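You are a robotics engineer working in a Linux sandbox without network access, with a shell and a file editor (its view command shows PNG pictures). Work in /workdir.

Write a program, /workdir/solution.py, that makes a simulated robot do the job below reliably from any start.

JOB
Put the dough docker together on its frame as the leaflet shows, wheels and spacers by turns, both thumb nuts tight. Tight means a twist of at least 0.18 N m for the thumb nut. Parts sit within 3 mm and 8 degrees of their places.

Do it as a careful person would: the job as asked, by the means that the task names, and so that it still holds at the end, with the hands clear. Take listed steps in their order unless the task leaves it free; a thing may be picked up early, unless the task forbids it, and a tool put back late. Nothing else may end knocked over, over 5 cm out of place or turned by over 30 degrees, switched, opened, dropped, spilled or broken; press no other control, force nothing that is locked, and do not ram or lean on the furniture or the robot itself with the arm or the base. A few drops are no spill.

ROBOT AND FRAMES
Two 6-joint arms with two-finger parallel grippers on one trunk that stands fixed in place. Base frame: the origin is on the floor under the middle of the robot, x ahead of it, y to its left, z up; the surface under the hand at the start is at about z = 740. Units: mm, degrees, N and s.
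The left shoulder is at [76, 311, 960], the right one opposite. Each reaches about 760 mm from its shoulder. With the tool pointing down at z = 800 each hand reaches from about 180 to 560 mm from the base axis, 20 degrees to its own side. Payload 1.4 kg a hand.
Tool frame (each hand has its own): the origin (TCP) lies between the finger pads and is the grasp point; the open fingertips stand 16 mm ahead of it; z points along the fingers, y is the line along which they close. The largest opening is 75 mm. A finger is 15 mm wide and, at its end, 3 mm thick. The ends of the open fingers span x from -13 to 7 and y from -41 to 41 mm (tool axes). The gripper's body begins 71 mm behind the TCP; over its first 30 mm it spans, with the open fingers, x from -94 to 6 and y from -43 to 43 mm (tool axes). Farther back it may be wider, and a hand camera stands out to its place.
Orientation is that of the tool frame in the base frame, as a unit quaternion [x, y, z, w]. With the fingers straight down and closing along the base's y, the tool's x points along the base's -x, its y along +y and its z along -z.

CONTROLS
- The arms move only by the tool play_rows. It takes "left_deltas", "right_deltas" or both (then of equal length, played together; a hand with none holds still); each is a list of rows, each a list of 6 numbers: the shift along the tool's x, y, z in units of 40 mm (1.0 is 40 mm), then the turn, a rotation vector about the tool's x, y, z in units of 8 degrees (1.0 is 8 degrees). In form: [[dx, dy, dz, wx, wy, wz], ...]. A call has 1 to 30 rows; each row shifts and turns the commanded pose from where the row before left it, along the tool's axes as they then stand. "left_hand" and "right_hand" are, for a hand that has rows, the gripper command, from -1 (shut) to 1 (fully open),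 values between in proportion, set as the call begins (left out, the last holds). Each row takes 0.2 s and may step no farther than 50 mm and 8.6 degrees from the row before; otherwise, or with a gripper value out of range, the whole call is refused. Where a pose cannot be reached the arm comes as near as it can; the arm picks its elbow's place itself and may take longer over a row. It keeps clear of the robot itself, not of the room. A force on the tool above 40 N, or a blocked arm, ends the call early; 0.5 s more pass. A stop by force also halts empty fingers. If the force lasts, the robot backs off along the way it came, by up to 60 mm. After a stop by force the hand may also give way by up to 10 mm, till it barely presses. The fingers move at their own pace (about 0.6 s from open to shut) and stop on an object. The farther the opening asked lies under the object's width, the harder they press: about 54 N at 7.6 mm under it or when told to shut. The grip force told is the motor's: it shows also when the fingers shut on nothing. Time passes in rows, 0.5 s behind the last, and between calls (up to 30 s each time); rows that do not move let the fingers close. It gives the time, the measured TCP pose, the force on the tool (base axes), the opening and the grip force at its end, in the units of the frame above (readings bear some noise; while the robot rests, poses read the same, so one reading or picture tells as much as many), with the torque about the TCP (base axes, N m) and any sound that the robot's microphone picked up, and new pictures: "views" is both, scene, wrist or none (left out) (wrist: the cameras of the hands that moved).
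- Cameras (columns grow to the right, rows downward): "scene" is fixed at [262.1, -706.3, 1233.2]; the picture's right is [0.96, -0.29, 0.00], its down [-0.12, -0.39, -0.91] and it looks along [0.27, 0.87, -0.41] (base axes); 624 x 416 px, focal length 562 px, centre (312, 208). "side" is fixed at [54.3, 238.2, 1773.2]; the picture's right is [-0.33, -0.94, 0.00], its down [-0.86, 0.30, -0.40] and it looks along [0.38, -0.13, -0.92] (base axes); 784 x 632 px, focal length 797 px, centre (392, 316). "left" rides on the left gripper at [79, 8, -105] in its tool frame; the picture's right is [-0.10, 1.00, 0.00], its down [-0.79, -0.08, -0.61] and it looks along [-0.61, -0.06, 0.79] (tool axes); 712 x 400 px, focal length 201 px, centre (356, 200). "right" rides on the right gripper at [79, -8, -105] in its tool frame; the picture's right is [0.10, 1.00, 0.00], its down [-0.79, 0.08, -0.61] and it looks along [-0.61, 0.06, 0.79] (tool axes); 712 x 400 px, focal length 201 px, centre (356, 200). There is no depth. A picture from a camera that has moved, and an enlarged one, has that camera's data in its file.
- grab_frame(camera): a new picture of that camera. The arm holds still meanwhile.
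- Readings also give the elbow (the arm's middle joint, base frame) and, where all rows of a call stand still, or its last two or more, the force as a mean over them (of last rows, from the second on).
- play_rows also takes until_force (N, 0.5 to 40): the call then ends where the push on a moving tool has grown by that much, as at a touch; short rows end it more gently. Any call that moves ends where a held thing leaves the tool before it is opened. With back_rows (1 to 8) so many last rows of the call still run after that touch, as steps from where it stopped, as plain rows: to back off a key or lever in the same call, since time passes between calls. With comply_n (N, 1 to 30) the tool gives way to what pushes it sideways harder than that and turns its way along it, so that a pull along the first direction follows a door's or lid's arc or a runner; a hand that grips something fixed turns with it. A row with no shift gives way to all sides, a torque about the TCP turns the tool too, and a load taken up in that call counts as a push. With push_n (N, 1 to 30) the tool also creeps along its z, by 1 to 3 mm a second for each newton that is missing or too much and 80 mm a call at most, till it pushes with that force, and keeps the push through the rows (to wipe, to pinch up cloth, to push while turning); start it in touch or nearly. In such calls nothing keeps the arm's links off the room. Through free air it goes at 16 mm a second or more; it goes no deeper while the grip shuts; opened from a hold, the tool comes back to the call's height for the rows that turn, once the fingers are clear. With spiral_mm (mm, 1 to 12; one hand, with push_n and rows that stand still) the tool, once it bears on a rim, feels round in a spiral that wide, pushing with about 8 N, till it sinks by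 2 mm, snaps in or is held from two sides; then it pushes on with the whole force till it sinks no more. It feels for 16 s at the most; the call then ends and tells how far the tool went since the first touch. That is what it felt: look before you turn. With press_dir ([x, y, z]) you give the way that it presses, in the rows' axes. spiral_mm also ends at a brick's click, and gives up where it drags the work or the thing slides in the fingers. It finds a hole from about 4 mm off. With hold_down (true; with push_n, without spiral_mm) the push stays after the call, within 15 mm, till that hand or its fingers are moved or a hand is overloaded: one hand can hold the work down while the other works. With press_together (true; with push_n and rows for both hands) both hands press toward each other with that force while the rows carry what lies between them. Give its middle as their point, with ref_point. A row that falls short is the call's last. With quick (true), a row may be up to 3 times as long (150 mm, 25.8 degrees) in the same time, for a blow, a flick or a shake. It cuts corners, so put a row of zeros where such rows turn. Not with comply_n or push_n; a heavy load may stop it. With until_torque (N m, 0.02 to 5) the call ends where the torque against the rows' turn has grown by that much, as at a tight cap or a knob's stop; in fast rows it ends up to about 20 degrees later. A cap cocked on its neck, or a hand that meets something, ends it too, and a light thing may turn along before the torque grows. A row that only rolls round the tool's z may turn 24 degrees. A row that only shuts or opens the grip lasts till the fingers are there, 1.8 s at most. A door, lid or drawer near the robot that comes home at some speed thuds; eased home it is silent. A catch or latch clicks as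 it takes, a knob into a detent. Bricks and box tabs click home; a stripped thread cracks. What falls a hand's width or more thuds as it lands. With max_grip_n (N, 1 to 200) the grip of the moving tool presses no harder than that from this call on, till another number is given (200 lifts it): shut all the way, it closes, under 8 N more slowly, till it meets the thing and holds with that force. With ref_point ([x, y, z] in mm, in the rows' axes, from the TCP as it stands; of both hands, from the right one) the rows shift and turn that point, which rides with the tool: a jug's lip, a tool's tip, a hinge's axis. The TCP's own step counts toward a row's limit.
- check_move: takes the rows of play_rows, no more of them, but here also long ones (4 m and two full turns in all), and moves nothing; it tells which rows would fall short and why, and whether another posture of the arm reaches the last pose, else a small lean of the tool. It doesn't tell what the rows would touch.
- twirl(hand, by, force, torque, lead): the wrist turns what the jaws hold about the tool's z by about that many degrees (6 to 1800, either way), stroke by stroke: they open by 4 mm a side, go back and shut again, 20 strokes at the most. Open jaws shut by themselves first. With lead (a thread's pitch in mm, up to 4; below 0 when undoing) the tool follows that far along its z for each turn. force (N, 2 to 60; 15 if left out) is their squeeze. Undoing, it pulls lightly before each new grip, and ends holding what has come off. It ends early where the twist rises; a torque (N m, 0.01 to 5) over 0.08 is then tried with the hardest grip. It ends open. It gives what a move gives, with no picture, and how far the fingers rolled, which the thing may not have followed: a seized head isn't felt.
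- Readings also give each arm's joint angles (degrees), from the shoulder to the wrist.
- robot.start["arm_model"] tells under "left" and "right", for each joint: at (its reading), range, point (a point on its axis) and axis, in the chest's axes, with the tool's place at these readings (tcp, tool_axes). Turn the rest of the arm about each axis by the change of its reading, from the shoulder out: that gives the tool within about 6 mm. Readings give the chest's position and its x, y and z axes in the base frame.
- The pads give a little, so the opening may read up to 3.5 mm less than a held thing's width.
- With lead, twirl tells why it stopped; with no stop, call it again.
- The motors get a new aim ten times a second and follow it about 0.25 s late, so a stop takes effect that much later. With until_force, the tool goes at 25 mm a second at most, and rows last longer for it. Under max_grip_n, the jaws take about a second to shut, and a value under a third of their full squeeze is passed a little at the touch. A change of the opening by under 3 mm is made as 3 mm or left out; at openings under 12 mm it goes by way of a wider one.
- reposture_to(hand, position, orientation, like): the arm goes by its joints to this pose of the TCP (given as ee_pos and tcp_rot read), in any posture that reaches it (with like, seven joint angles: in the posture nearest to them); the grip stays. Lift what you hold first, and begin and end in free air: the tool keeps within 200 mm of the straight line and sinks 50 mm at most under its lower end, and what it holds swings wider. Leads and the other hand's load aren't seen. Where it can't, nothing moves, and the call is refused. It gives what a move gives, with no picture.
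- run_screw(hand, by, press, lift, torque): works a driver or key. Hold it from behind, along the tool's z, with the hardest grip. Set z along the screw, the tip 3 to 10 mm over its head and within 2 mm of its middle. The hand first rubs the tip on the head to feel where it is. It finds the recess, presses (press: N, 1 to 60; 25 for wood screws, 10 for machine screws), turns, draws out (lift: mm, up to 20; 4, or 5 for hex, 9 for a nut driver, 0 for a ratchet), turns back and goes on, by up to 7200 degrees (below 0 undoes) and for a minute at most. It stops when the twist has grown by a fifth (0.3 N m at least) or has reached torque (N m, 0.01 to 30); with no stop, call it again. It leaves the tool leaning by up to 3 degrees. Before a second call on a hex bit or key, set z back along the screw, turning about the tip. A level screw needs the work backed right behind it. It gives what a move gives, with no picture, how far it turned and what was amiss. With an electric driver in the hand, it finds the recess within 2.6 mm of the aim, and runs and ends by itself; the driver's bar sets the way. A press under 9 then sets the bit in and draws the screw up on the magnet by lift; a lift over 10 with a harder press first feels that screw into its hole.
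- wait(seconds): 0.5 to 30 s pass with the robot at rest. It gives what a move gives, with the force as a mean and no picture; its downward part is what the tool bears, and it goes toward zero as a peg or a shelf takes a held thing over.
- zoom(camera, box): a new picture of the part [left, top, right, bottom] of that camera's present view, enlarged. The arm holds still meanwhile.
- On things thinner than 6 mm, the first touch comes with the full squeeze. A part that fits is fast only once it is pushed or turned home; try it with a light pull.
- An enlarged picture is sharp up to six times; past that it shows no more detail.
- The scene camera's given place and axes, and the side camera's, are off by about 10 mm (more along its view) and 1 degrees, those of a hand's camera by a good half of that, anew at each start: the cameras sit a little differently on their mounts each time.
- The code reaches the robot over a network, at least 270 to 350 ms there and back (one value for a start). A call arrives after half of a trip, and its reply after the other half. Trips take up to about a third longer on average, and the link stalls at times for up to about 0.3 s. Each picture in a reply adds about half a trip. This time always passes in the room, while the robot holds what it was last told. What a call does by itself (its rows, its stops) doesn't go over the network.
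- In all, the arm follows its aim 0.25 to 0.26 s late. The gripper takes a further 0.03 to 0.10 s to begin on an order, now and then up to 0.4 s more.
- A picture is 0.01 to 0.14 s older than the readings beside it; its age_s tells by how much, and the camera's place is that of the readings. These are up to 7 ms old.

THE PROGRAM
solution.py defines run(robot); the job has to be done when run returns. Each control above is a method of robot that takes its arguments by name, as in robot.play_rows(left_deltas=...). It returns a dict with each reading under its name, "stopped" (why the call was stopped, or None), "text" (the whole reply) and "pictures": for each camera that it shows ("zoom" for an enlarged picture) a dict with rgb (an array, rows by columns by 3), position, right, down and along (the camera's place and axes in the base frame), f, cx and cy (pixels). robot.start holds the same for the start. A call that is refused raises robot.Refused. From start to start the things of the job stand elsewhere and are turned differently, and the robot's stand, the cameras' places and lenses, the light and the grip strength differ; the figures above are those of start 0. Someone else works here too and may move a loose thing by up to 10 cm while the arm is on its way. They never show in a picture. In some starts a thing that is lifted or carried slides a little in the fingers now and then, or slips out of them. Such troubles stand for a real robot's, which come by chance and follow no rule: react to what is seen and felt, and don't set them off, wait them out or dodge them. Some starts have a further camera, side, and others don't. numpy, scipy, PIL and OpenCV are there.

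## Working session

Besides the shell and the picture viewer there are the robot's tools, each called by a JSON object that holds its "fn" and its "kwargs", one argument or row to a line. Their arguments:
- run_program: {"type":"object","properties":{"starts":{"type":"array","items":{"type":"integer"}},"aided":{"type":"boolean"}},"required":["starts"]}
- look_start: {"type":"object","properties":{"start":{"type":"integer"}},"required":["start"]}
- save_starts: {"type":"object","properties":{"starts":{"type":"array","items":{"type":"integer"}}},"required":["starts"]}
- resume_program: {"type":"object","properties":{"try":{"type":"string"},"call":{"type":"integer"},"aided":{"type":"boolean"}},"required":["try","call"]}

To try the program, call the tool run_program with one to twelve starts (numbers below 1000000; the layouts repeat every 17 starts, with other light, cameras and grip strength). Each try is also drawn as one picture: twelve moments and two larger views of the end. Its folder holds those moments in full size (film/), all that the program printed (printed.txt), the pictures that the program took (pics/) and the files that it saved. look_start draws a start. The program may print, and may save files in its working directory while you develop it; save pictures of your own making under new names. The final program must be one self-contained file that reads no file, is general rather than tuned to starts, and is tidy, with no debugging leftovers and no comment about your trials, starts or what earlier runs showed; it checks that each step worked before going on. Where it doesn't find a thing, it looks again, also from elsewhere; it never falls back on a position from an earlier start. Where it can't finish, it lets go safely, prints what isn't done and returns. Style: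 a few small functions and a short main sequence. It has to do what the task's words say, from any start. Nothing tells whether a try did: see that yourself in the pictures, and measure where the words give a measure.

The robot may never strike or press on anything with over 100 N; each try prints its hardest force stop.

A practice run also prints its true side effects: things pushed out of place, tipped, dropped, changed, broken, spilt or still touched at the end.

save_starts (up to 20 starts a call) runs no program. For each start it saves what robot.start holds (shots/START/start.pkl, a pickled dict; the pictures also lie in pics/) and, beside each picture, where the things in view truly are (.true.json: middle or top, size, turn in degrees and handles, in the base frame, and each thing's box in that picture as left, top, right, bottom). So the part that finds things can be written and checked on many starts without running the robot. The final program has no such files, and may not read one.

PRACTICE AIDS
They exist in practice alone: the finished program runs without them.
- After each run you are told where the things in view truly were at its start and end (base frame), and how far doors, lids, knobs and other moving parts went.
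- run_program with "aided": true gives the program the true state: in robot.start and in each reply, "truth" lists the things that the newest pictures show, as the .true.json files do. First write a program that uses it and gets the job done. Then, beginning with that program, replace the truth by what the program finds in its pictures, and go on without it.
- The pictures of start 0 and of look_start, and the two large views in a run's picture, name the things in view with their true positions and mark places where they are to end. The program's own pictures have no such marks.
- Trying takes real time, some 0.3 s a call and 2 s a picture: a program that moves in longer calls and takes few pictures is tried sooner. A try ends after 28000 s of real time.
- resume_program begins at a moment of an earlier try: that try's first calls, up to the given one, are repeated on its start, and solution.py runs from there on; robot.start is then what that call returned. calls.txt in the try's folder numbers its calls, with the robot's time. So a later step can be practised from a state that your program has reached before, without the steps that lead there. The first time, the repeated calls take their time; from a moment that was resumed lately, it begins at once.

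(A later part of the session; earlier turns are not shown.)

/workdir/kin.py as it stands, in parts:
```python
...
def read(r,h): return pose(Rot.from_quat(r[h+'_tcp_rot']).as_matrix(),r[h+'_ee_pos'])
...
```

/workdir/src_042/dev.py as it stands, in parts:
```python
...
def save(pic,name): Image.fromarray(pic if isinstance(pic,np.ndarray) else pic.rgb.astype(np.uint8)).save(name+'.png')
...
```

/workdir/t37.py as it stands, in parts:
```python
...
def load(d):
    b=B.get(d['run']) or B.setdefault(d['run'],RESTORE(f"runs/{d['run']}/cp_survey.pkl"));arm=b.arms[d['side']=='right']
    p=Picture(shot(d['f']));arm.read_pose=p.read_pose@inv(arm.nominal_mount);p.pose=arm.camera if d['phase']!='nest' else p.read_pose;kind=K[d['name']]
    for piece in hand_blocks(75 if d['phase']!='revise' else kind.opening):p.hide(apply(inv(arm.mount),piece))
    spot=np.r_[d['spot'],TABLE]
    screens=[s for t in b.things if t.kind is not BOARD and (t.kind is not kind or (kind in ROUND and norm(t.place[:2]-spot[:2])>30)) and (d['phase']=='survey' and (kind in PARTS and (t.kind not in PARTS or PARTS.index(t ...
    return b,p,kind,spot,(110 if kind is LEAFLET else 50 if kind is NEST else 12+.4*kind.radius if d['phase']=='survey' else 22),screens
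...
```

{"fn": "run_program", "kwargs": {
  "starts": [86,87,88,90,93,95,97,98,99,100,101,102]
}}

```text
start 86: the program ran to its end; ended at 1657 s after 932 calls; force stops 0; side effects: none; picture: runs/042_start86/film.png
truly, at the start (base frame, mm): spiked wheel middle [381.0, -155.0, 746.0], turned 104.0 degrees; spacer ring middle [433.0, -5.0, 746.0], turned 70.0 degrees; spiked wheel middle [629.0, -4.0, 746.0], turned 73.0 degrees; spacer ring middle [304.0, -47.0, 746.0], turned 149.0 degrees; spiked wheel middle [477.0, -257.0, 746.0], turned 18.0 degrees; spacer ring middle [624.0, 259.0, 746.0], turned 94.0 degrees; spiked wheel middle [563.0, -255.0, 746.0], turned 71.0 degrees; docker handle middle [526.0, 334.0, 763.0], turned -111.0 degrees; side plate middle [391.0, 314.0, 761.0], turned -102.0 degrees; thumb nut middle [320.0, 237.0, 752.0], turned -128.0 degrees; thumb nut middle [434.0, 254.0, 757.0], turned 144.0 degrees; dough docker frame middle [507.0, -60.0, 810.0], turned -90.0 degrees; parts board middle [430.0, 255.0, 762.0], turned -102.0 degrees; mozzarella slice middle [460.0, -398.0, 754.0], turned -30.0 degrees; black olive middle [526.0, -398.0, 757.0], turned 7.0 degrees; mozzarella slice middle [457.0, -462.0, 754.0], turned 30.0 degrees
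truly, at the end (base frame, mm): spiked wheel middle [507.0, -34.0, 792.0], turned 94.0 degrees; spacer ring middle [507.0, -34.0, 780.0], turned 53.0 degrees; spiked wheel middle [507.0, -34.0, 840.0], turned 73.0 degrees; spacer ring middle [508.0, -34.0, 804.0], turned 56.0 degrees; spiked wheel middle [507.0, -34.0, 816.0], turned 47.0 degrees; spacer ring middle [507.0, -34.0, 828.0], turned 29.0 degrees; spiked wheel middle [507.0, -34.0, 768.0], turned 62.0 degrees; docker handle middle [504.0, -140.0, 804.0], turned -92.0 degrees; side plate middle [507.0, -59.0, 851.0], turned 88.0 degrees; thumb nut middle [508.0, -34.0, 860.0], turned 163.0 degrees; thumb nut middle [506.0, -86.0, 861.0], turned -91.0 degrees; mozzarella slice middle [460.0, -398.0, 754.0], turned -30.0 degrees; parts board middle [430.0, 255.0, 762.0], turned -102.0 degrees; mozzarella slice middle [457.0, -462.0, 754.0], turned 30.0 degrees; black olive middle [526.0, -398.0, 757.0], turned 7.0 degrees; mushroom cap middle [523.0, -462.0, 756.0], turned 67.0 degrees
Trying again, because a handle is no longer where it was.

start 87: the program ran to its end; ended at 1508 s after 880 calls; force stops 0; side effects: none; picture: runs/042_start87/film.png
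truly, at the start (base frame, mm): spiked wheel middle [378.0, -121.0, 746.0], turned 34.0 degrees; spacer ring middle [513.0, -270.0, 746.0], turned -109.0 degrees; spiked wheel middle [636.0, -166.0, 746.0], turned 154.0 degrees; spacer ring middle [604.0, 17.0, 746.0], turned 113.0 degrees; spiked wheel middle [432.0, -299.0, 746.0], turned -140.0 degrees; spacer ring middle [400.0, -190.0, 746.0], turned -151.0 degrees; spiked wheel middle [597.0, -310.0, 746.0], turned -87.0 degrees; docker handle middle [382.0, 111.0, 751.0], turned 93.0 degrees; side plate middle [511.0, 289.0, 761.0], turned -95.0 degrees; thumb nut middle [348.0, 297.0, 747.0], turned -174.0 degrees; thumb nut middle [557.0, 213.0, 757.0], turned -159.0 degrees; mozzarella slice middle [460.0, -398.0, 754.0], turned -30.0 degrees; dough docker frame middle [507.0, -60.0, 810.0], turned -90.0 degrees; black olive middle [526.0, -398.0, 757.0], turned 7.0 degrees; mozzarella slice middle [457.0, -462.0, 754.0], turned 30.0 degrees; mushroom cap middle [523.0, -462.0, 756.0], turned 67.0 degrees
truly, at the end (base frame, mm): spiked wheel middle [508.0, -34.0, 768.0], turned 24.0 degrees; spacer ring middle [508.0, -34.0, 780.0], turned -84.0 degrees; spiked wheel middle [508.0, -34.0, 840.0], turned 162.0 degrees; spacer ring middle [508.0, -34.0, 828.0], turned 105.0 degrees; spiked wheel middle [508.0, -34.0, 816.0], turned -101.0 degrees; spacer ring middle [508.0, -34.0, 804.0], turned 151.0 degrees; spiked wheel middle [508.0, -34.0, 792.0], turned -120.0 degrees; docker handle middle [506.0, -140.0, 804.0], turned -91.0 degrees; side plate middle [507.0, -59.0, 851.0], turned 88.0 degrees; thumb nut middle [508.0, -34.0, 860.0], turned 148.0 degrees; thumb nut middle [506.0, -86.0, 861.0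], turned -71.0 degrees; mozzarella slice middle [460.0, -398.0, 754.0], turned -30.0 degrees; mozzarella slice middle [457.0, -462.0, 754.0], turned 30.0 degrees; black olive middle [526.0, -398.0, 757.0], turned 7.0 degrees; mushroom cap middle [523.0, -462.0, 756.0], turned 67.0 degrees; prep board middle [557.0, -430.0, 744.0], turned -90.0 degrees

start 88: the program ran to its end; ended at 1416 s after 862 calls; force stops 0; side effects: none; picture: runs/042_start88/film.png
truly, at the start (base frame, mm): spiked wheel middle [412.0, -171.0, 746.0], turned 179.0 degrees; spacer ring middle [419.0, 16.0, 746.0], turned 146.0 degrees; spiked wheel middle [535.0, -211.0, 746.0], turned 5.0 degrees; spacer ring middle [615.0, -182.0, 746.0], turned 146.0 degrees; spiked wheel middle [331.0, -166.0, 746.0], turned 169.0 degrees; spacer ring middle [639.0, -227.0, 746.0], turned -132.0 degrees; spiked wheel middle [597.0, -295.0, 746.0], turned -73.0 degrees; docker handle middle [637.0, 100.0, 751.0], turned 65.0 degrees; side plate middle [501.0, 283.0, 761.0], turned -99.0 degrees; thumb nut middle [364.0, 242.0, 747.0], turned -34.0 degrees; thumb nut middle [520.0, 204.0, 757.0], turned 159.0 degrees; dough docker frame middle [507.0, -60.0, 810.0], turned -90.0 degrees; mozzarella slice middle [460.0, -398.0, 754.0], turned -30.0 degrees; black olive middle [526.0, -398.0, 757.0], turned 7.0 degrees; parts board middle [543.0, 226.0, 762.0], turned -99.0 degrees; mozzarella slice middle [457.0, -462.0, 754.0], turned 30.0 degrees
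truly, at the end (base frame, mm): spiked wheel middle [508.0, -33.0, 840.0], turned 131.0 degrees; spacer ring middle [508.0, -34.0, 780.0], turned 134.0 degrees; spiked wheel middle [508.0, -33.0, 792.0], turned -48.0 degrees; spacer ring middle [508.0, -34.0, 804.0], turned 150.0 degrees; spiked wheel middle [508.0, -33.0, 768.0], turned 170.0 degrees; spacer ring middle [508.0, -33.0, 828.0], turned -102.0 degrees; spiked wheel middle [508.0, -33.0, 816.0], turned -66.0 degrees; docker handle middle [505.0, -140.0, 804.0], turned -91.0 degrees; side plate middle [507.0, -59.0, 851.0], turned 88.0 degrees; thumb nut middle [508.0, -34.0, 860.0], turned -61.0 degrees; thumb nut middle [506.0, -85.0, 861.0], turned -84.0 degrees; mozzarella slice middle [460.0, -398.0, 754.0], turned -30.0 degrees; mozzarella slice middle [457.0, -462.0, 754.0], turned 30.0 degrees; black olive middle [526.0, -398.0, 757.0], turned 7.0 degrees; mushroom cap middle [523.0, -462.0, 756.0], turned 67.0 degrees; parts board middle [543.0, 226.0, 762.0], turned -99.0 degrees

start 90: the program ran to its end; ended at 1469 s after 895 calls; force stops 0; side effects: none; picture: runs/042_start90/film.png
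truly, at the start (base frame, mm): spiked wheel middle [361.0, -49.0, 746.0], turned 100.0 degrees; spacer ring middle [506.0, -227.0, 746.0], turned -54.0 degrees; spiked wheel middle [573.0, -205.0, 746.0], turned 100.0 degrees; spacer ring middle [357.0, 136.0, 746.0], turned -63.0 degrees; spiked wheel middle [321.0, -226.0, 746.0], turned 145.0 degrees; spacer ring middle [657.0, -149.0, 746.0], turned 22.0 degrees; spiked wheel middle [659.0, -295.0, 746.0], turned 96.0 degrees; docker handle middle [463.0, 178.0, 761.0], turned 140.0 degrees; side plate middle [508.0, 317.0, 761.0], turned -99.0 degrees; thumb nut middle [599.0, 27.0, 747.0], turned -73.0 degrees; thumb nut middle [541.0, 87.0, 747.0], turned -148.0 degrees; dough docker frame middle [507.0, -60.0, 810.0], turned -90.0 degrees; mozzarella slice middle [460.0, -398.0, 754.0], turned -30.0 degrees; black olive middle [526.0, -398.0, 757.0], turned 7.0 degrees; mozzarella slice middle [457.0, -462.0, 754.0], turned 30.0 degrees; parts board middle [550.0, 260.0, 762.0], turned -99.0 degrees
truly, at the end (base frame, mm): spiked wheel middle [508.0, -34.0, 768.0], turned 66.0 degrees; spacer ring middle [507.0, -34.0, 804.0], turned -7.0 degrees; spiked wheel middle [507.0, -34.0, 792.0], turned 71.0 degrees; spacer ring middle [507.0, -34.0, 780.0], turned -123.0 degrees; spiked wheel middle [507.0, -33.0, 840.0], turned 86.0 degrees; spacer ring middle [507.0, -34.0, 828.0], turned 33.0 degrees; spiked wheel middle [507.0, -34.0, 816.0], turned 78.0 degrees; docker handle middle [506.0, -140.0, 804.0], turned -91.0 degrees; side plate middle [507.0, -59.0, 851.0], turned 88.0 degrees; thumb nut middle [507.0, -33.0, 860.0], turned -15.0 degrees; thumb nut middle [507.0, -85.0, 861.0], turned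 -72.0 degrees; mozzarella slice middle [460.0, -398.0, 754.0], turned -30.0 degrees; mozzarella slice middle [457.0, -462.0, 754.0], turned 30.0 degrees; black olive middle [526.0, -398.0, 757.0], turned 7.0 degrees; mushroom cap middle [523.0, -462.0, 756.0], turned 67.0 degrees; prep board middle [557.0, -430.0, 744.0], turned -90.0 degrees

start 93: the program ran to its end; ended at 1664 s after 1042 calls; force stops 0; side effects: none; picture: runs/042_start93/film.png
truly, at the start (base frame, mm): spiked wheel middle [360.0, -81.0, 746.0], turned 14.0 degrees; spacer ring middle [641.0, 250.0, 746.0], turned -155.0 degrees; spiked wheel middle [613.0, -19.0, 746.0], turned 45.0 degrees; spacer ring middle [446.0, -88.0, 746.0], turned -117.0 degrees; spiked wheel middle [423.0, -210.0, 746.0], turned -129.0 degrees; spacer ring middle [417.0, 63.0, 746.0], turned 108.0 degrees; spiked wheel middle [548.0, -273.0, 746.0], turned -44.0 degrees; docker handle middle [362.0, 160.0, 761.0], turned 179.0 degrees; side plate middle [365.0, 285.0, 761.0], turned -91.0 degrees; thumb nut middle [381.0, 203.0, 757.0], turned 158.0 degrees; thumb nut middle [414.0, 254.0, 757.0], turned 104.0 degrees; dough docker frame middle [507.0, -60.0, 810.0], turned -90.0 degrees; parts board middle [415.0, 234.0, 762.0], turned -91.0 degrees; mozzarella slice middle [460.0, -398.0, 754.0], turned -30.0 degrees; black olive middle [526.0, -398.0, 757.0], turned 7.0 degrees; mozzarella slice middle [457.0, -462.0, 754.0], turned 30.0 degrees
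truly, at the end (base frame, mm): spiked wheel middle [507.0, -33.0, 792.0], turned -12.0 degrees; spacer ring middle [507.0, -33.0, 828.0], turned 169.0 degrees; spiked wheel middle [507.0, -33.0, 840.0], turned 66.0 degrees; spacer ring middle [507.0, -33.0, 804.0], turned -171.0 degrees; spiked wheel middle [507.0, -33.0, 816.0], turned 153.0 degrees; spacer ring middle [507.0, -33.0, 780.0], turned 78.0 degrees; spiked wheel middle [507.0, -33.0, 768.0], turned -47.0 degrees; docker handle middle [505.0, -140.0, 804.0], turned -91.0 degrees; side plate middle [507.0, -59.0, 851.0], turned 88.0 degrees; thumb nut middle [507.0, -85.0, 861.0], turned -162.0 degrees; thumb nut middle [508.0, -33.0, 860.0], turned -164.0 degrees; mozzarella slice middle [460.0, -398.0, 754.0], turned -30.0 degrees; parts board middle [415.0, 234.0, 762.0], turned -91.0 degrees; mozzarella slice middle [457.0, -462.0, 754.0], turned 30.0 degrees; black olive middle [526.0, -398.0, 757.0], turned 7.0 degrees; mushroom cap middle [523.0, -462.0, 756.0], turned 67.0 degrees
Trying again, because the handle lies badly in the fingers.

start 95: the program ran to its end; ended at 1647 s after 1017 calls; force stops 0; side effects: none; picture: runs/042_start95/film.png
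truly, at the start (base frame, mm): spiked wheel middle [373.0, -129.0, 746.0], turned 169.0 degrees; spacer ring middle [289.0, 212.0, 746.0], turned 174.0 degrees; spiked wheel middle [636.0, -103.0, 746.0], turned 80.0 degrees; spacer ring middle [580.0, 347.0, 746.0], turned -32.0 degrees; spiked wheel middle [460.0, -261.0, 746.0], turned 114.0 degrees; spacer ring middle [616.0, 31.0, 746.0], turned -141.0 degrees; spiked wheel middle [574.0, -245.0, 746.0], turned 30.0 degrees; docker handle middle [591.0, 91.0, 760.0], turned 58.0 degrees; side plate middle [527.0, 262.0, 761.0], turned -98.0 degrees; thumb nut middle [355.0, 187.0, 747.0], turned -46.0 degrees; thumb nut middle [542.0, 164.0, 757.0], turned -5.0 degrees; dough docker frame middle [507.0, -60.0, 810.0], turned -90.0 degrees; mozzarella slice middle [460.0, -398.0, 754.0], turned -30.0 degrees; parts board middle [570.0, 205.0, 762.0], turned -98.0 degrees; black olive middle [526.0, -398.0, 757.0], turned 7.0 degrees; mozzarella slice middle [457.0, -462.0, 754.0], turned 30.0 degrees
truly, at the end (base frame, mm): spiked wheel middle [507.0, -33.0, 840.0], turned 124.0 degrees; spacer ring middle [507.0, -33.0, 804.0], turned 120.0 degrees; spiked wheel middle [507.0, -33.0, 816.0], turned 48.0 degrees; spacer ring middle [507.0, -34.0, 780.0], turned -68.0 degrees; spiked wheel middle [508.0, -33.0, 792.0], turned 143.0 degrees; spacer ring middle [507.0, -33.0, 828.0], turned -146.0 degrees; spiked wheel middle [508.0, -33.0, 768.0], turned -13.0 degrees; docker handle middle [505.0, -139.0, 804.0], turned -91.0 degrees; side plate middle [507.0, -58.0, 851.0], turned 88.0 degrees; thumb nut middle [507.0, -85.0, 861.0], turned 7.0 degrees; thumb nut middle [508.0, -33.0, 860.0], turned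 64.0 degrees; mozzarella slice middle [460.0, -398.0, 754.0], turned -30.0 degrees; mozzarella slice middle [457.0, -462.0, 754.0], turned 30.0 degrees; black olive middle [526.0, -398.0, 757.0], turned 7.0 degrees; mushroom cap middle [523.0, -462.0, 756.0], turned 67.0 degrees; prep board middle [557.0, -430.0, 744.0], turned -90.0 degrees
Trying again, because the left arm was stopped: stopped in row 3 (left hand): the held thing left the tool; the commanded pose is now the measured one.

start 97: the program ran to its end; ended at 1480 s after 857 calls; force stops 0; side effects: none; picture: runs/042_start97/film.png
truly, at the start (base frame, mm): spiked wheel middle [357.0, -35.0, 746.0], turned -158.0 degrees; spacer ring middle [477.0, -96.0, 746.0], turned 42.0 degrees; spiked wheel middle [618.0, -62.0, 746.0], turned 175.0 degrees; spacer ring middle [606.0, 52.0, 746.0], turned 109.0 degrees; spiked wheel middle [401.0, -159.0, 746.0], turned -111.0 degrees; spacer ring middle [444.0, 74.0, 746.0], turned 67.0 degrees; spiked wheel middle [740.0, -158.0, 746.0], turned 101.0 degrees; docker handle middle [350.0, 179.0, 751.0], turned -43.0 degrees; side plate middle [523.0, 363.0, 761.0], turned -99.0 degrees; thumb nut middle [395.0, 343.0, 747.0], turned 18.0 degrees; thumb nut middle [577.0, 218.0, 757.0], turned 150.0 degrees; dough docker frame middle [507.0, 40.0, 810.0], turned -90.0 degrees; mozzarella slice middle [460.0, -298.0, 754.0], turned -30.0 degrees; black olive middle [526.0, -298.0, 757.0], turned 7.0 degrees; mozzarella slice middle [457.0, -362.0, 754.0], turned 30.0 degrees; mushroom cap middle [523.0, -362.0, 756.0], turned 67.0 degrees
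truly, at the end (base frame, mm): spiked wheel middle [508.0, 65.0, 768.0], turned 180.0 degrees; spacer ring middle [508.0, 65.0, 804.0], turned 59.0 degrees; spiked wheel middle [508.0, 65.0, 816.0], turned 158.0 degrees; spacer ring middle [508.0, 65.0, 828.0], turned 147.0 degrees; spiked wheel middle [508.0, 65.0, 792.0], turned -113.0 degrees; spacer ring middle [508.0, 66.0, 780.0], turned 110.0 degrees; spiked wheel middle [508.0, 66.0, 840.0], turned 144.0 degrees; docker handle middle [505.0, -41.0, 804.0], turned -91.0 degrees; side plate middle [507.0, 40.0, 851.0], turned 88.0 degrees; thumb nut middle [508.0, 66.0, 860.0], turned 113.0 degrees; thumb nut middle [506.0, 14.0, 861.0], turned -148.0 degrees; mozzarella slice middle [457.0, -362.0, 754.0], turned 30.0 degrees; mozzarella slice middle [460.0, -298.0, 754.0], turned -30.0 degrees; mushroom cap middle [523.0, -362.0, 756.0], turned 67.0 degrees; black olive middle [526.0, -298.0, 757.0], turned 7.0 degrees; prep board middle [557.0, -330.0, 744.0], turned -90.0 degrees

start 98: the program ran to its end; ended at 1679 s after 1010 calls; force stops 0; side effects: none; picture: runs/042_start98/film.png
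truly, at the start (base frame, mm): spiked wheel middle [402.0, -178.0, 746.0], turned -32.0 degrees; spacer ring middle [523.0, 383.0, 746.0], turned -99.0 degrees; spiked wheel middle [605.0, -85.0, 746.0], turned -175.0 degrees; spacer ring middle [435.0, -28.0, 746.0], turned 176.0 degrees; spiked wheel middle [531.0, -294.0, 746.0], turned 91.0 degrees; spacer ring middle [634.0, 28.0, 746.0], turned -44.0 degrees; spiked wheel middle [568.0, -199.0, 746.0], turned 14.0 degrees; docker handle middle [647.0, 93.0, 755.0], turned 57.0 degrees; side plate middle [479.0, 274.0, 761.0], turned -89.0 degrees; thumb nut middle [413.0, 67.0, 747.0], turned -131.0 degrees; thumb nut middle [535.0, 146.0, 757.0], turned -92.0 degrees; dough docker frame middle [507.0, -60.0, 810.0], turned -90.0 degrees; mozzarella slice middle [460.0, -398.0, 754.0], turned -30.0 degrees; parts board middle [530.0, 226.0, 762.0], turned -89.0 degrees; black olive middle [526.0, -398.0, 757.0], turned 7.0 degrees; mozzarella slice middle [457.0, -462.0, 754.0], turned 30.0 degrees
truly, at the end (base frame, mm): spiked wheel middle [508.0, -34.0, 792.0], turned -6.0 degrees; spacer ring middle [508.0, -34.0, 804.0], turned -179.0 degrees; spiked wheel middle [508.0, -34.0, 816.0], turned 145.0 degrees; spacer ring middle [508.0, -34.0, 780.0], turned 114.0 degrees; spiked wheel middle [508.0, -34.0, 840.0], turned 129.0 degrees; spacer ring middle [508.0, -34.0, 828.0], turned -48.0 degrees; spiked wheel middle [508.0, -34.0, 768.0], turned -37.0 degrees; docker handle middle [505.0, -140.0, 804.0], turned -91.0 degrees; side plate middle [507.0, -59.0, 851.0], turned -92.0 degrees; thumb nut middle [507.0, -86.0, 861.0], turned -31.0 degrees; thumb nut middle [508.0, -34.0, 860.0], turned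 -24.0 degrees; mozzarella slice middle [460.0, -398.0, 754.0], turned -30.0 degrees; mozzarella slice middle [457.0, -462.0, 754.0], turned 30.0 degrees; black olive middle [526.0, -398.0, 757.0], turned 7.0 degrees; mushroom cap middle [523.0, -462.0, 756.0], turned 67.0 degrees; parts board middle [530.0, 226.0, 762.0], turned -89.0 degrees
Trying again, because a wheel is no longer where it was.

start 99: the program ran to its end; ended at 1213 s after 653 calls; force stops 2, the hardest at 40 N; side effects: docker frame tipped; picture: runs/042_start99/film.png
truly, at the start (base frame, mm): spiked wheel middle [472.0, -190.0, 746.0], turned 58.0 degrees; spacer ring middle [424.0, 12.0, 746.0], turned 45.0 degrees; spiked wheel middle [621.0, -124.0, 746.0], turned 121.0 degrees; spacer ring middle [342.0, 114.0, 746.0], turned -157.0 degrees; spiked wheel middle [418.0, -282.0, 746.0], turned -90.0 degrees; spacer ring middle [593.0, -210.0, 746.0], turned -81.0 degrees; spiked wheel middle [589.0, -289.0, 746.0], turned 159.0 degrees; docker handle middle [447.0, -1.0, 751.0], turned -95.0 degrees; side plate middle [524.0, 290.0, 761.0], turned -93.0 degrees; thumb nut middle [323.0, 274.0, 747.0], turned 120.0 degrees; thumb nut middle [572.0, 253.0, 757.0], turned 55.0 degrees; mozzarella slice middle [457.0, -462.0, 754.0], turned 30.0 degrees; mozzarella slice middle [460.0, -398.0, 754.0], turned -30.0 degrees; dough docker frame middle [507.0, -60.0, 810.0], turned -90.0 degrees; mushroom cap middle [523.0, -462.0, 756.0], turned 67.0 degrees; parts board middle [571.0, 237.0, 762.0], turned -93.0 degrees
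truly, at the end (base frame, mm): spiked wheel middle [437.0, -50.0, 769.0], turned 137.0 degrees; spacer ring middle [446.0, -41.0, 770.0], turned 155.0 degrees; spiked wheel middle [420.0, -66.0, 767.0], turned 134.0 degrees; spacer ring middle [428.0, -58.0, 768.0], turned 131.0 degrees; spiked wheel middle [402.0, -82.0, 767.0], turned -48.0 degrees; spacer ring middle [411.0, -74.0, 766.0], turned -46.0 degrees; spiked wheel middle [454.0, -33.0, 771.0], turned -42.0 degrees; docker handle middle [385.0, -125.0, 751.0], turned -41.0 degrees; side plate middle [524.0, 290.0, 761.0], turned -93.0 degrees; thumb nut middle [323.0, 274.0, 747.0], turned 120.0 degrees; thumb nut middle [572.0, 253.0, 757.0], turned 55.0 degrees; mozzarella slice middle [460.0, -398.0, 754.0], turned -30.0 degrees; mozzarella slice middle [457.0, -462.0, 754.0], turned 30.0 degrees; black olive middle [526.0, -398.0, 757.0], turned 7.0 degrees; mushroom cap middle [523.0, -462.0, 756.0], turned 67.0 degrees; prep board middle [557.0, -430.0, 744.0], turned -90.0 degrees
Trying again, because a handle is no longer where it was.
Trying again, because the fingers missed the wheel.
Trying again, because the handle is not where it should be.
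Trying again, because the frame is not to be seen in its nest.
Trying again, because the frame is not to be seen in its nest.
Trying again, because the frame is not to be seen in its nest.
Trying again, because the frame is not to be seen in its nest.
Trying again, because the frame is not to be seen in its nest.
Trying again, because the frame is not to be seen in its nest.
Trying again, because the right arm was stopped: stopped in row 3 (right hand): the held thing left the tool; the commanded pose is now the measured one.
Trying again, because the handle is not where it should be.
Trying again, because a handle is no longer where it was.
Trying again, because the frame is not to be seen in its nest.
Stopped, because the frame is not to be seen in its nest. Not done: handle, side plate, thumb nut, thumb nut

start 100: the program ran to its end; ended at 1535 s after 947 calls; force stops 0; side effects: none; picture: runs/042_start100/film.png
truly, at the start (base frame, mm): spiked wheel middle [450.0, -184.0, 746.0], turned 123.0 degrees; spacer ring middle [636.0, -74.0, 746.0], turned -141.0 degrees; spiked wheel middle [636.0, -182.0, 746.0], turned -110.0 degrees; spacer ring middle [522.0, 72.0, 746.0], turned -177.0 degrees; spiked wheel middle [456.0, -271.0, 746.0], turned 107.0 degrees; spacer ring middle [555.0, -200.0, 746.0], turned -178.0 degrees; spiked wheel middle [580.0, -264.0, 746.0], turned 3.0 degrees; docker handle middle [634.0, -46.0, 760.0], turned -85.0 degrees; side plate middle [364.0, 307.0, 761.0], turned -93.0 degrees; thumb nut middle [441.0, 115.0, 747.0], turned -179.0 degrees; thumb nut middle [389.0, 70.0, 747.0], turned -52.0 degrees; mozzarella slice middle [460.0, -398.0, 754.0], turned -30.0 degrees; dough docker frame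 middle [507.0, -60.0, 810.0], turned -90.0 degrees; black olive middle [526.0, -398.0, 757.0], turned 7.0 degrees; parts board middle [411.0, 254.0, 762.0], turned -93.0 degrees; mozzarella slice middle [457.0, -462.0, 754.0], turned 30.0 degrees
truly, at the end (base frame, mm): spiked wheel middle [508.0, -34.0, 792.0], turned 142.0 degrees; spacer ring middle [508.0, -34.0, 828.0], turned -135.0 degrees; spiked wheel middle [508.0, -34.0, 840.0], turned -91.0 degrees; spacer ring middle [508.0, -34.0, 780.0], turned 176.0 degrees; spiked wheel middle [508.0, -34.0, 816.0], turned 149.0 degrees; spacer ring middle [508.0, -34.0, 804.0], turned -132.0 degrees; spiked wheel middle [508.0, -34.0, 768.0], turned -11.0 degrees; docker handle middle [505.0, -140.0, 804.0], turned -91.0 degrees; side plate middle [507.0, -59.0, 851.0], turned 88.0 degrees; thumb nut middle [508.0, -34.0, 860.0], turned -149.0 degrees; thumb nut middle [506.0, -86.0, 861.0], turned 44.0 degrees; parts board middle [411.0, 254.0, 762.0], turned -93.0 degrees; mozzarella slice middle [460.0, -398.0, 754.0], turned -30.0 degrees; mozzarella slice middle [457.0, -462.0, 754.0], turned 30.0 degrees; black olive middle [526.0, -398.0, 757.0], turned 7.0 degrees; mushroom cap middle [523.0, -462.0, 756.0], turned 67.0 degrees
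Trying again, because a spacer is no longer where it was.

start 101: the program ran to its end; ended at 1530 s after 884 calls; force stops 0; side effects: none; picture: runs/042_start101/film.png
truly, at the start (base frame, mm): spiked wheel middle [385.0, -140.0, 746.0], turned 175.0 degrees; spacer ring middle [586.0, -8.0, 746.0], turned -153.0 degrees; spiked wheel middle [624.0, -135.0, 746.0], turned -34.0 degrees; spacer ring middle [590.0, 181.0, 746.0], turned 129.0 degrees; spiked wheel middle [332.0, -243.0, 746.0], turned 19.0 degrees; spacer ring middle [608.0, 328.0, 746.0], turned -133.0 degrees; spiked wheel middle [528.0, -229.0, 746.0], turned 151.0 degrees; docker handle middle [602.0, 28.0, 751.0], turned 95.0 degrees; side plate middle [391.0, 230.0, 761.0], turned -88.0 degrees; thumb nut middle [363.0, -68.0, 747.0], turned -152.0 degrees; thumb nut middle [507.0, 40.0, 749.0], turned -176.0 degrees; dough docker frame middle [507.0, -60.0, 810.0], turned -90.0 degrees; parts board middle [443.0, 181.0, 762.0], turned -88.0 degrees; mozzarella slice middle [460.0, -398.0, 754.0], turned -30.0 degrees; black olive middle [526.0, -398.0, 757.0], turned 7.0 degrees; mozzarella slice middle [457.0, -462.0, 754.0], turned 30.0 degrees
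truly, at the end (base frame, mm): spiked wheel middle [508.0, -33.0, 768.0], turned 173.0 degrees; spacer ring middle [507.0, -34.0, 828.0], turned -128.0 degrees; spiked wheel middle [507.0, -34.0, 840.0], turned -20.0 degrees; spacer ring middle [507.0, -34.0, 780.0], turned 106.0 degrees; spiked wheel middle [507.0, -34.0, 816.0], turned 68.0 degrees; spacer ring middle [507.0, -34.0, 804.0], turned -171.0 degrees; spiked wheel middle [507.0, -34.0, 792.0], turned 106.0 degrees; docker handle middle [505.0, -140.0, 804.0], turned -91.0 degrees; side plate middle [507.0, -59.0, 851.0], turned -91.0 degrees; thumb nut middle [507.0, -85.0, 861.0], turned -20.0 degrees; thumb nut middle [507.0, -33.0, 860.0], turned -113.0 degrees; mozzarella slice middle [460.0, -398.0, 754.0], turned -30.0 degrees; mozzarella slice middle [457.0, -462.0, 754.0], turned 30.0 degrees; parts board middle [443.0, 181.0, 762.0], turned -88.0 degrees; black olive middle [526.0, -398.0, 757.0], turned 7.0 degrees; mushroom cap middle [523.0, -462.0, 756.0], turned 67.0 degrees

start 102: the program ran to its end; ended at 1520 s after 923 calls; force stops 0; side effects: none; picture: runs/042_start102/film.png
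truly, at the start (base frame, mm): spiked wheel middle [292.0, -45.0, 746.0], turned -132.0 degrees; spacer ring middle [390.0, 77.0, 746.0], turned 87.0 degrees; spiked wheel middle [594.0, -71.0, 746.0], turned 95.0 degrees; spacer ring middle [390.0, 405.0, 746.0], turned -1.0 degrees; spiked wheel middle [419.0, -145.0, 746.0], turned -114.0 degrees; spacer ring middle [580.0, 465.0, 746.0], turned -176.0 degrees; spiked wheel middle [590.0, -178.0, 746.0], turned 177.0 degrees; docker handle middle [624.0, 320.0, 761.0], turned 126.0 degrees; side plate middle [487.0, 370.0, 761.0], turned -90.0 degrees; thumb nut middle [340.0, 148.0, 747.0], turned -34.0 degrees; thumb nut middle [501.0, 156.0, 753.0], turned 176.0 degrees; mozzarella slice middle [460.0, -298.0, 754.0], turned -30.0 degrees; dough docker frame middle [507.0, 40.0, 810.0], turned -90.0 degrees; mozzarella slice middle [457.0, -362.0, 754.0], turned 30.0 degrees; black olive middle [526.0, -298.0, 757.0], turned 7.0 degrees; parts board middle [537.0, 320.0, 762.0], turned -90.0 degrees
truly, at the end (base frame, mm): spiked wheel middle [508.0, 65.0, 768.0], turned -78.0 degrees; spacer ring middle [508.0, 65.0, 804.0], turned 43.0 degrees; spiked wheel middle [508.0, 65.0, 840.0], turned 89.0 degrees; spacer ring middle [508.0, 65.0, 828.0], turned 9.0 degrees; spiked wheel middle [508.0, 65.0, 792.0], turned -121.0 degrees; spacer ring middle [508.0, 65.0, 780.0], turned 144.0 degrees; spiked wheel middle [508.0, 65.0, 816.0], turned -171.0 degrees; docker handle middle [505.0, -41.0, 804.0], turned -91.0 degrees; side plate middle [507.0, 40.0, 851.0], turned 88.0 degrees; thumb nut middle [506.0, 14.0, 861.0], turned 123.0 degrees; thumb nut middle [508.0, 66.0, 860.0], turned 177.0 degrees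; mozzarella slice middle [457.0, -362.0, 754.0], turned 30.0 degrees; mozzarella slice middle [460.0, -298.0, 754.0], turned -30.0 degrees; mushroom cap middle [523.0, -362.0, 756.0], turned 67.0 degrees; black olive middle [526.0, -298.0, 757.0], turned 7.0 degrees; parts board middle [537.0, 320.0, 762.0], turned -90.0 degrees
```

View /workdir/runs/042_start99/film.png

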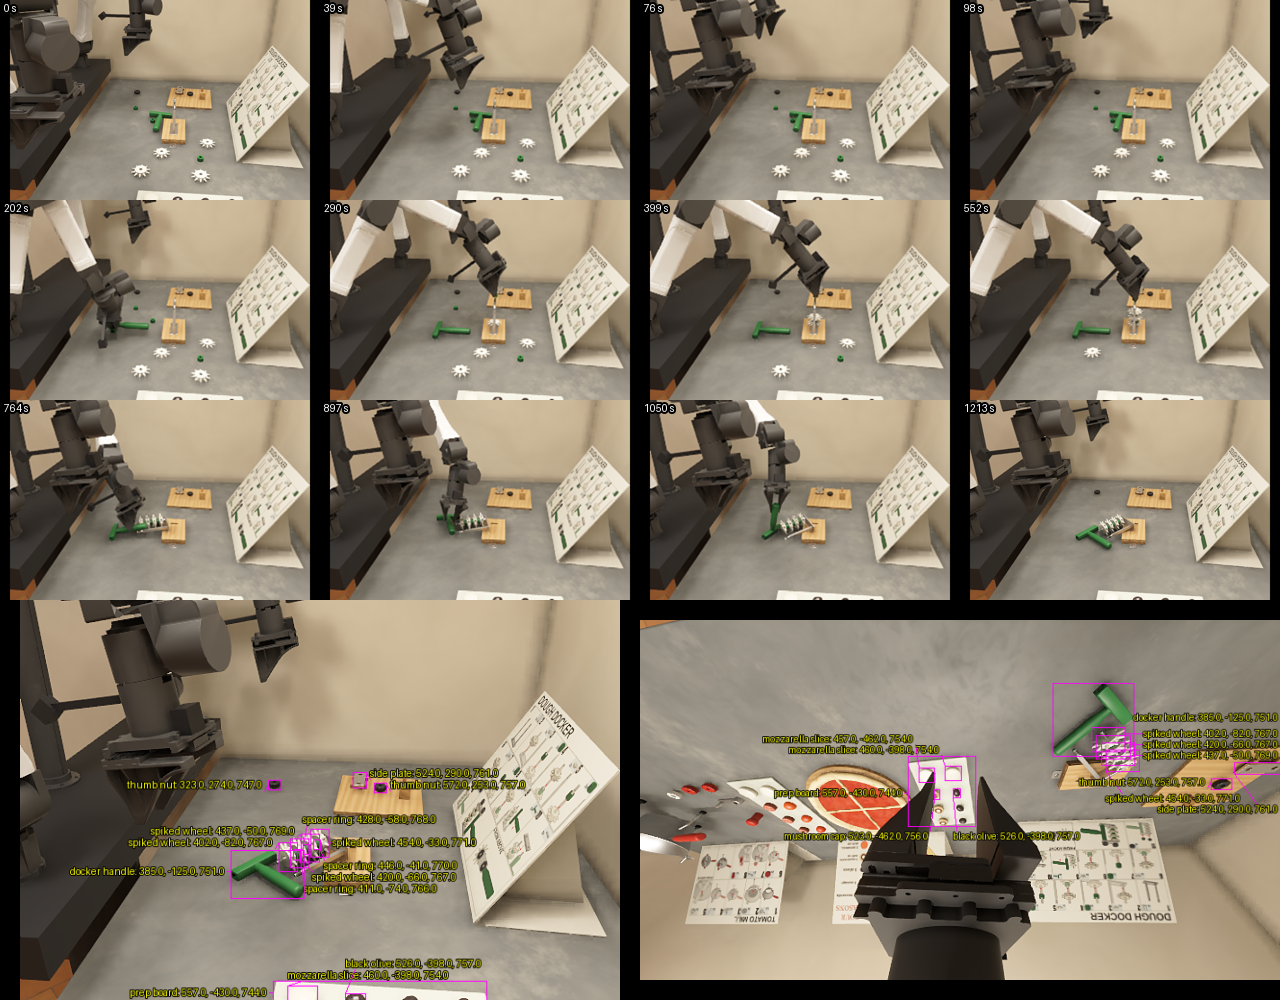

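```bash
cd /workdir && cat > zm.py <<'E'
# zm.py run first last out [cols] [w] [step]: the program's pictures between two calls
import glob,json,sys
from PIL import Image, ImageDraw
r,a,b,out=sys.argv[1],int(sys.argv[2]),int(sys.argv[3]),sys.argv[4];cols,w,step=[int(x) for x in (sys.argv[5:]+['6','310','1'][len(sys.argv)-5:])]
calls=[l.split() for l in open(f'runs/{r}/calls.txt') if 'zoom' in l];pics=sorted(glob.glob(f'runs/{r}/pics/*_zoom.png'))
sel=[(c,p) for c,p in zip(calls,pics) if a<=int(c[0])<=b][::step];H=w*9//16+2
M=Image.new('RGB',(w*cols,H*((len(sel)+cols-1)//cols)))
for k,(c,p) in enumerate(sel):
    j=json.load(open(p[:-4]+'.json'));i=Image.open(p).convert('RGB').rotate(180);i.thumbnail((w,H));d=ImageDraw.Draw(i);d.rectangle((0,0,190,12),fill=(0,0,0))
    d.text((3,1),f'{c[0]} {c[1]}s {[round(x) for x in j["position"]]}',fill=(255,255,0));M.paste(i,((k%cols)*w,(k//cols)*H))
M.save(out);print(len(sel))
E
python3 - <<'E'
import glob,json
r='042_start99'
calls=[l.split() for l in open(f'/workdir/runs/{r}/calls.txt') if 'zoom' in l];pics=sorted(glob.glob(f'/workdir/runs/{r}/pics/*_zoom.png'))
last=None;o=[]
for c,p in zip(calls,pics):
    q=json.load(open(p[:-4]+'.json'))['position']
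    if int(c[0])>330 and(last is None or max(abs(a-b) for a,b in zip(q,last))>25):o.append(f'{c[0]}:{float(c[1]):.0f}s{[round(x) for x in q]}')
    last=q
print(' '.join(o))
E
```

```text
355:561s[395, -103, 874] 360:571s[194, 244, 1103] 364:580s[281, -106, 840] 367:583s[280, -110, 807] 374:595s[381, -71, 939] 409:645s[249, -51, 887] 413:648s[252, -56, 852] 419:662s[426, -38, 952] 424:677s[267, -60, 913] 428:681s[236, -59, 841] 435:695s[428, -39, 953] 441:707s[230, -72, 880] 444:711s[229, -71, 838] 452:725s[430, -41, 948] 459:738s[226, -70, 880] 463:742s[227, -70, 838] 469:755s[426, -40, 950] 476:800s[276, -92, 927] 479:804s[283, -91, 895] 487:818s[327, 11, 907] 493:834s[315, 74, 902] 497:838s[328, 71, 841] 505:852s[427, -36, 948] 512:865s[324, 70, 881] 515:868s[326, 68, 844] 523:883s[425, -39, 947] 530:896s[324, 71, 880] 533:899s[334, 72, 841] 541:914s[425, -39, 948] 549:936s[396, -16, 924] 553:939s[393, -21, 892] 564:960s[196, 244, 1104] 567:993s[307, 90, 828] 571:996s[309, 86, 797] 585:1019s[327, 60, 885] 590:1026s[340, 47, 845] 599:1041s[426, -38, 942] 603:1053s[351, 39, 935] 606:1091s[290, 60, 901] 608:1123s[326, 19, 966] 613:1138s[194, 244, 1103] 616:1145s[324, -47, 876] 620:1149s[325, -51, 850] 628:1164s[424, -42, 949] 635:1177s[324, -48, 882] 638:1180s[319, -53, 848] 647:1196s[425, -41, 952]
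```

```bash
cd /workdir && python3 zm.py 042_start99 374 436 /tmp/a.png 6 310; sed -n 372,428p runs/042_start99/calls.txt | sed 's/ s play_rows/P/; s/ s zoom/z/' | tr '\n' ';'
```

```text
25
372 590.1z;373 594.7P;374 595.2z;375 595.9z;376 596.7z;377 598.0P;378 599.5P;379 599.9z;380 600.4z;381 601.0z;382 603.3P;383 605.1P;384 606.5P;385 606.9z;386 607.5z;387 609.0P;388 610.4P;389 610.8z;390 611.4z;391 614.0P;392 615.5P;393 617.5P;394 619.0P;395 619.5z;396 620.2z;397 622.6P;398 624.1P;399 625.9P;400 627.2P;401 628.4P;402 629.9P;403 631.6P;404 632.0z;405 632.7z;406 634.5P;407 639.2P;408 644.4P;409 644.7z;410 645.3z;411 646.8P;412 648.0P;413 648.4z;414 650.3P;415 652.9P;416 654.4P;417 654.9z;418 661.6P;419 662.0z;420 671.4P;421 673.1P;422 674.8P;423 676.2P;424 676.6z;425 677.0z;426 679.1P;427 680.4P;428 680.7z;
```

View /tmp/a.png

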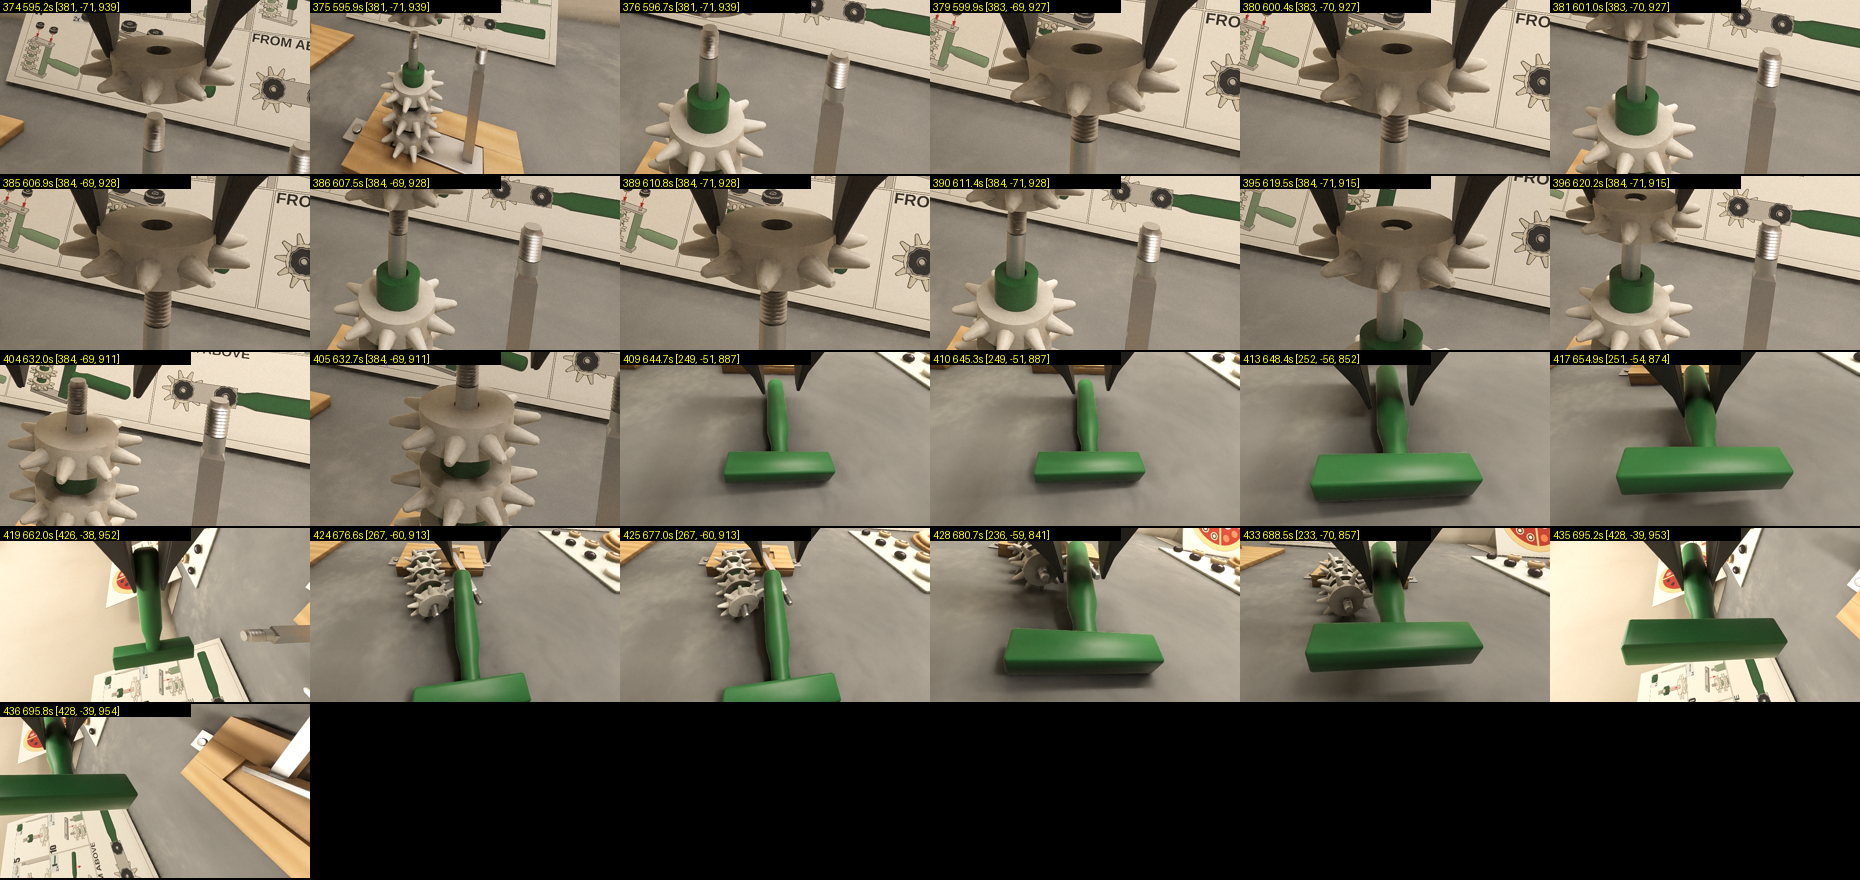

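```bash
cd /workdir && python3 zm.py 042_start99 417 424 /tmp/a.png 2 712; cat src/j_nut.py | head -5; grep -n "CROSSING *=\|CROSSING," src/*.py
```

```text
3
# ---------------------------------------------------------------- tightening a nut

STROKE_STEP = 7                         # degrees a row
STRAIN, FIRM, HARD = 0.1, 0.3, 0.55     # twists beyond the joints' friction, in N m

src/d_arm.py:6:CROSSING = 892.0            # the height above which the hands cross the bench
```

View /tmp/a.png

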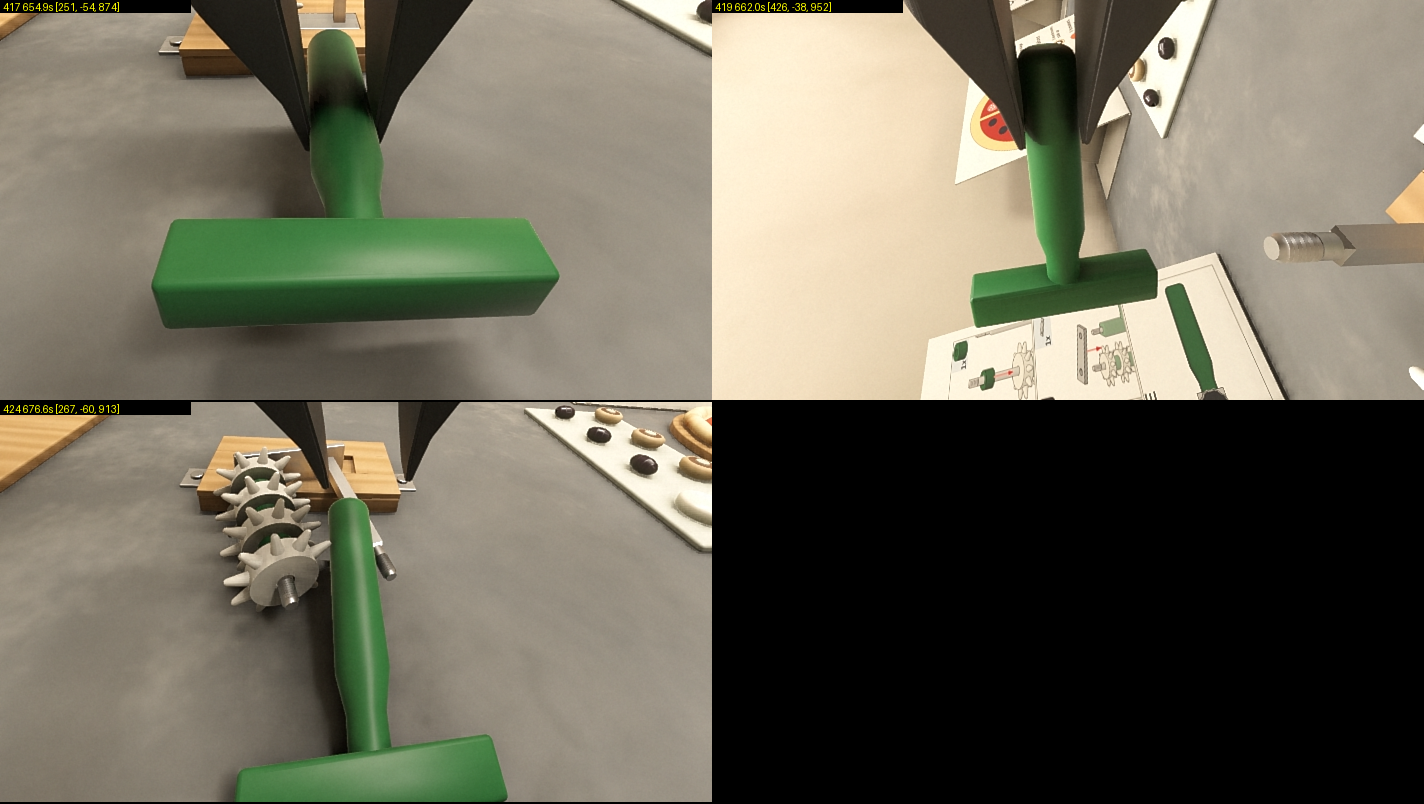

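```bash
cd /workdir && cat > t66.py <<'E'
import re,glob,collections
import numpy as np
S=collections.defaultdict(list)
for f in sorted(glob.glob('runs/029_*/log.txt')+glob.glob('runs/03[0-3]_*/log.txt')):
    L=open(f).read().split('\n')
    for i,l in enumerate(L[:-1]):
        for tag,cond in(('carry',l.startswith('  descent cost')),('lift',l.startswith('  width'))):
            if cond and L[i+1].startswith('  measure'):
                m=L[i+1];a,b=[np.array([float(x) for x in s.split()]) for s in re.findall(r'\[([^\]]*)\]',m)];k=m.split()[1]
                if k in('wheel','spacer','thumb'):b=b[:2]
                S[k,tag].append((np.linalg.norm(b),np.linalg.norm(a),f[5:16],b.round()))
for k,r in S.items():
    print(k,len(r),np.percentile([x[0] for x in r],[50,90]).round(1),[(x[2],int(x[0]),int(x[1])) for x in r if x[0]>8 or x[1]>6])
E
python3 t66.py
```

```text
('handle', 'lift') 56 [0.9 3.7] [('030_start60', 8, 5), ('031_start78', 22, 13)]
('wheel', 'lift') 139 [0.5 1.1] []
('wheel', 'carry') 139 [0.1 0.3] []
('spacer', 'lift') 104 [0.3 0.6] []
('spacer', 'carry') 104 [0.1 0.3] []
('handle', 'carry') 30 [0.3 0.9] []
('side', 'lift') 45 [0.4 0.8] [('030_start60', 9, 3)]
('side', 'carry') 40 [0.3 0.7] [('029_start38', 1, 8), ('030_start62', 1, 6)]
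('thumb', 'lift') 63 [0.3 0.8] [('030_start60', 8, 1), ('031_start68', 9, 4)]
('thumb', 'carry') 58 [0.1 0.3] []
```

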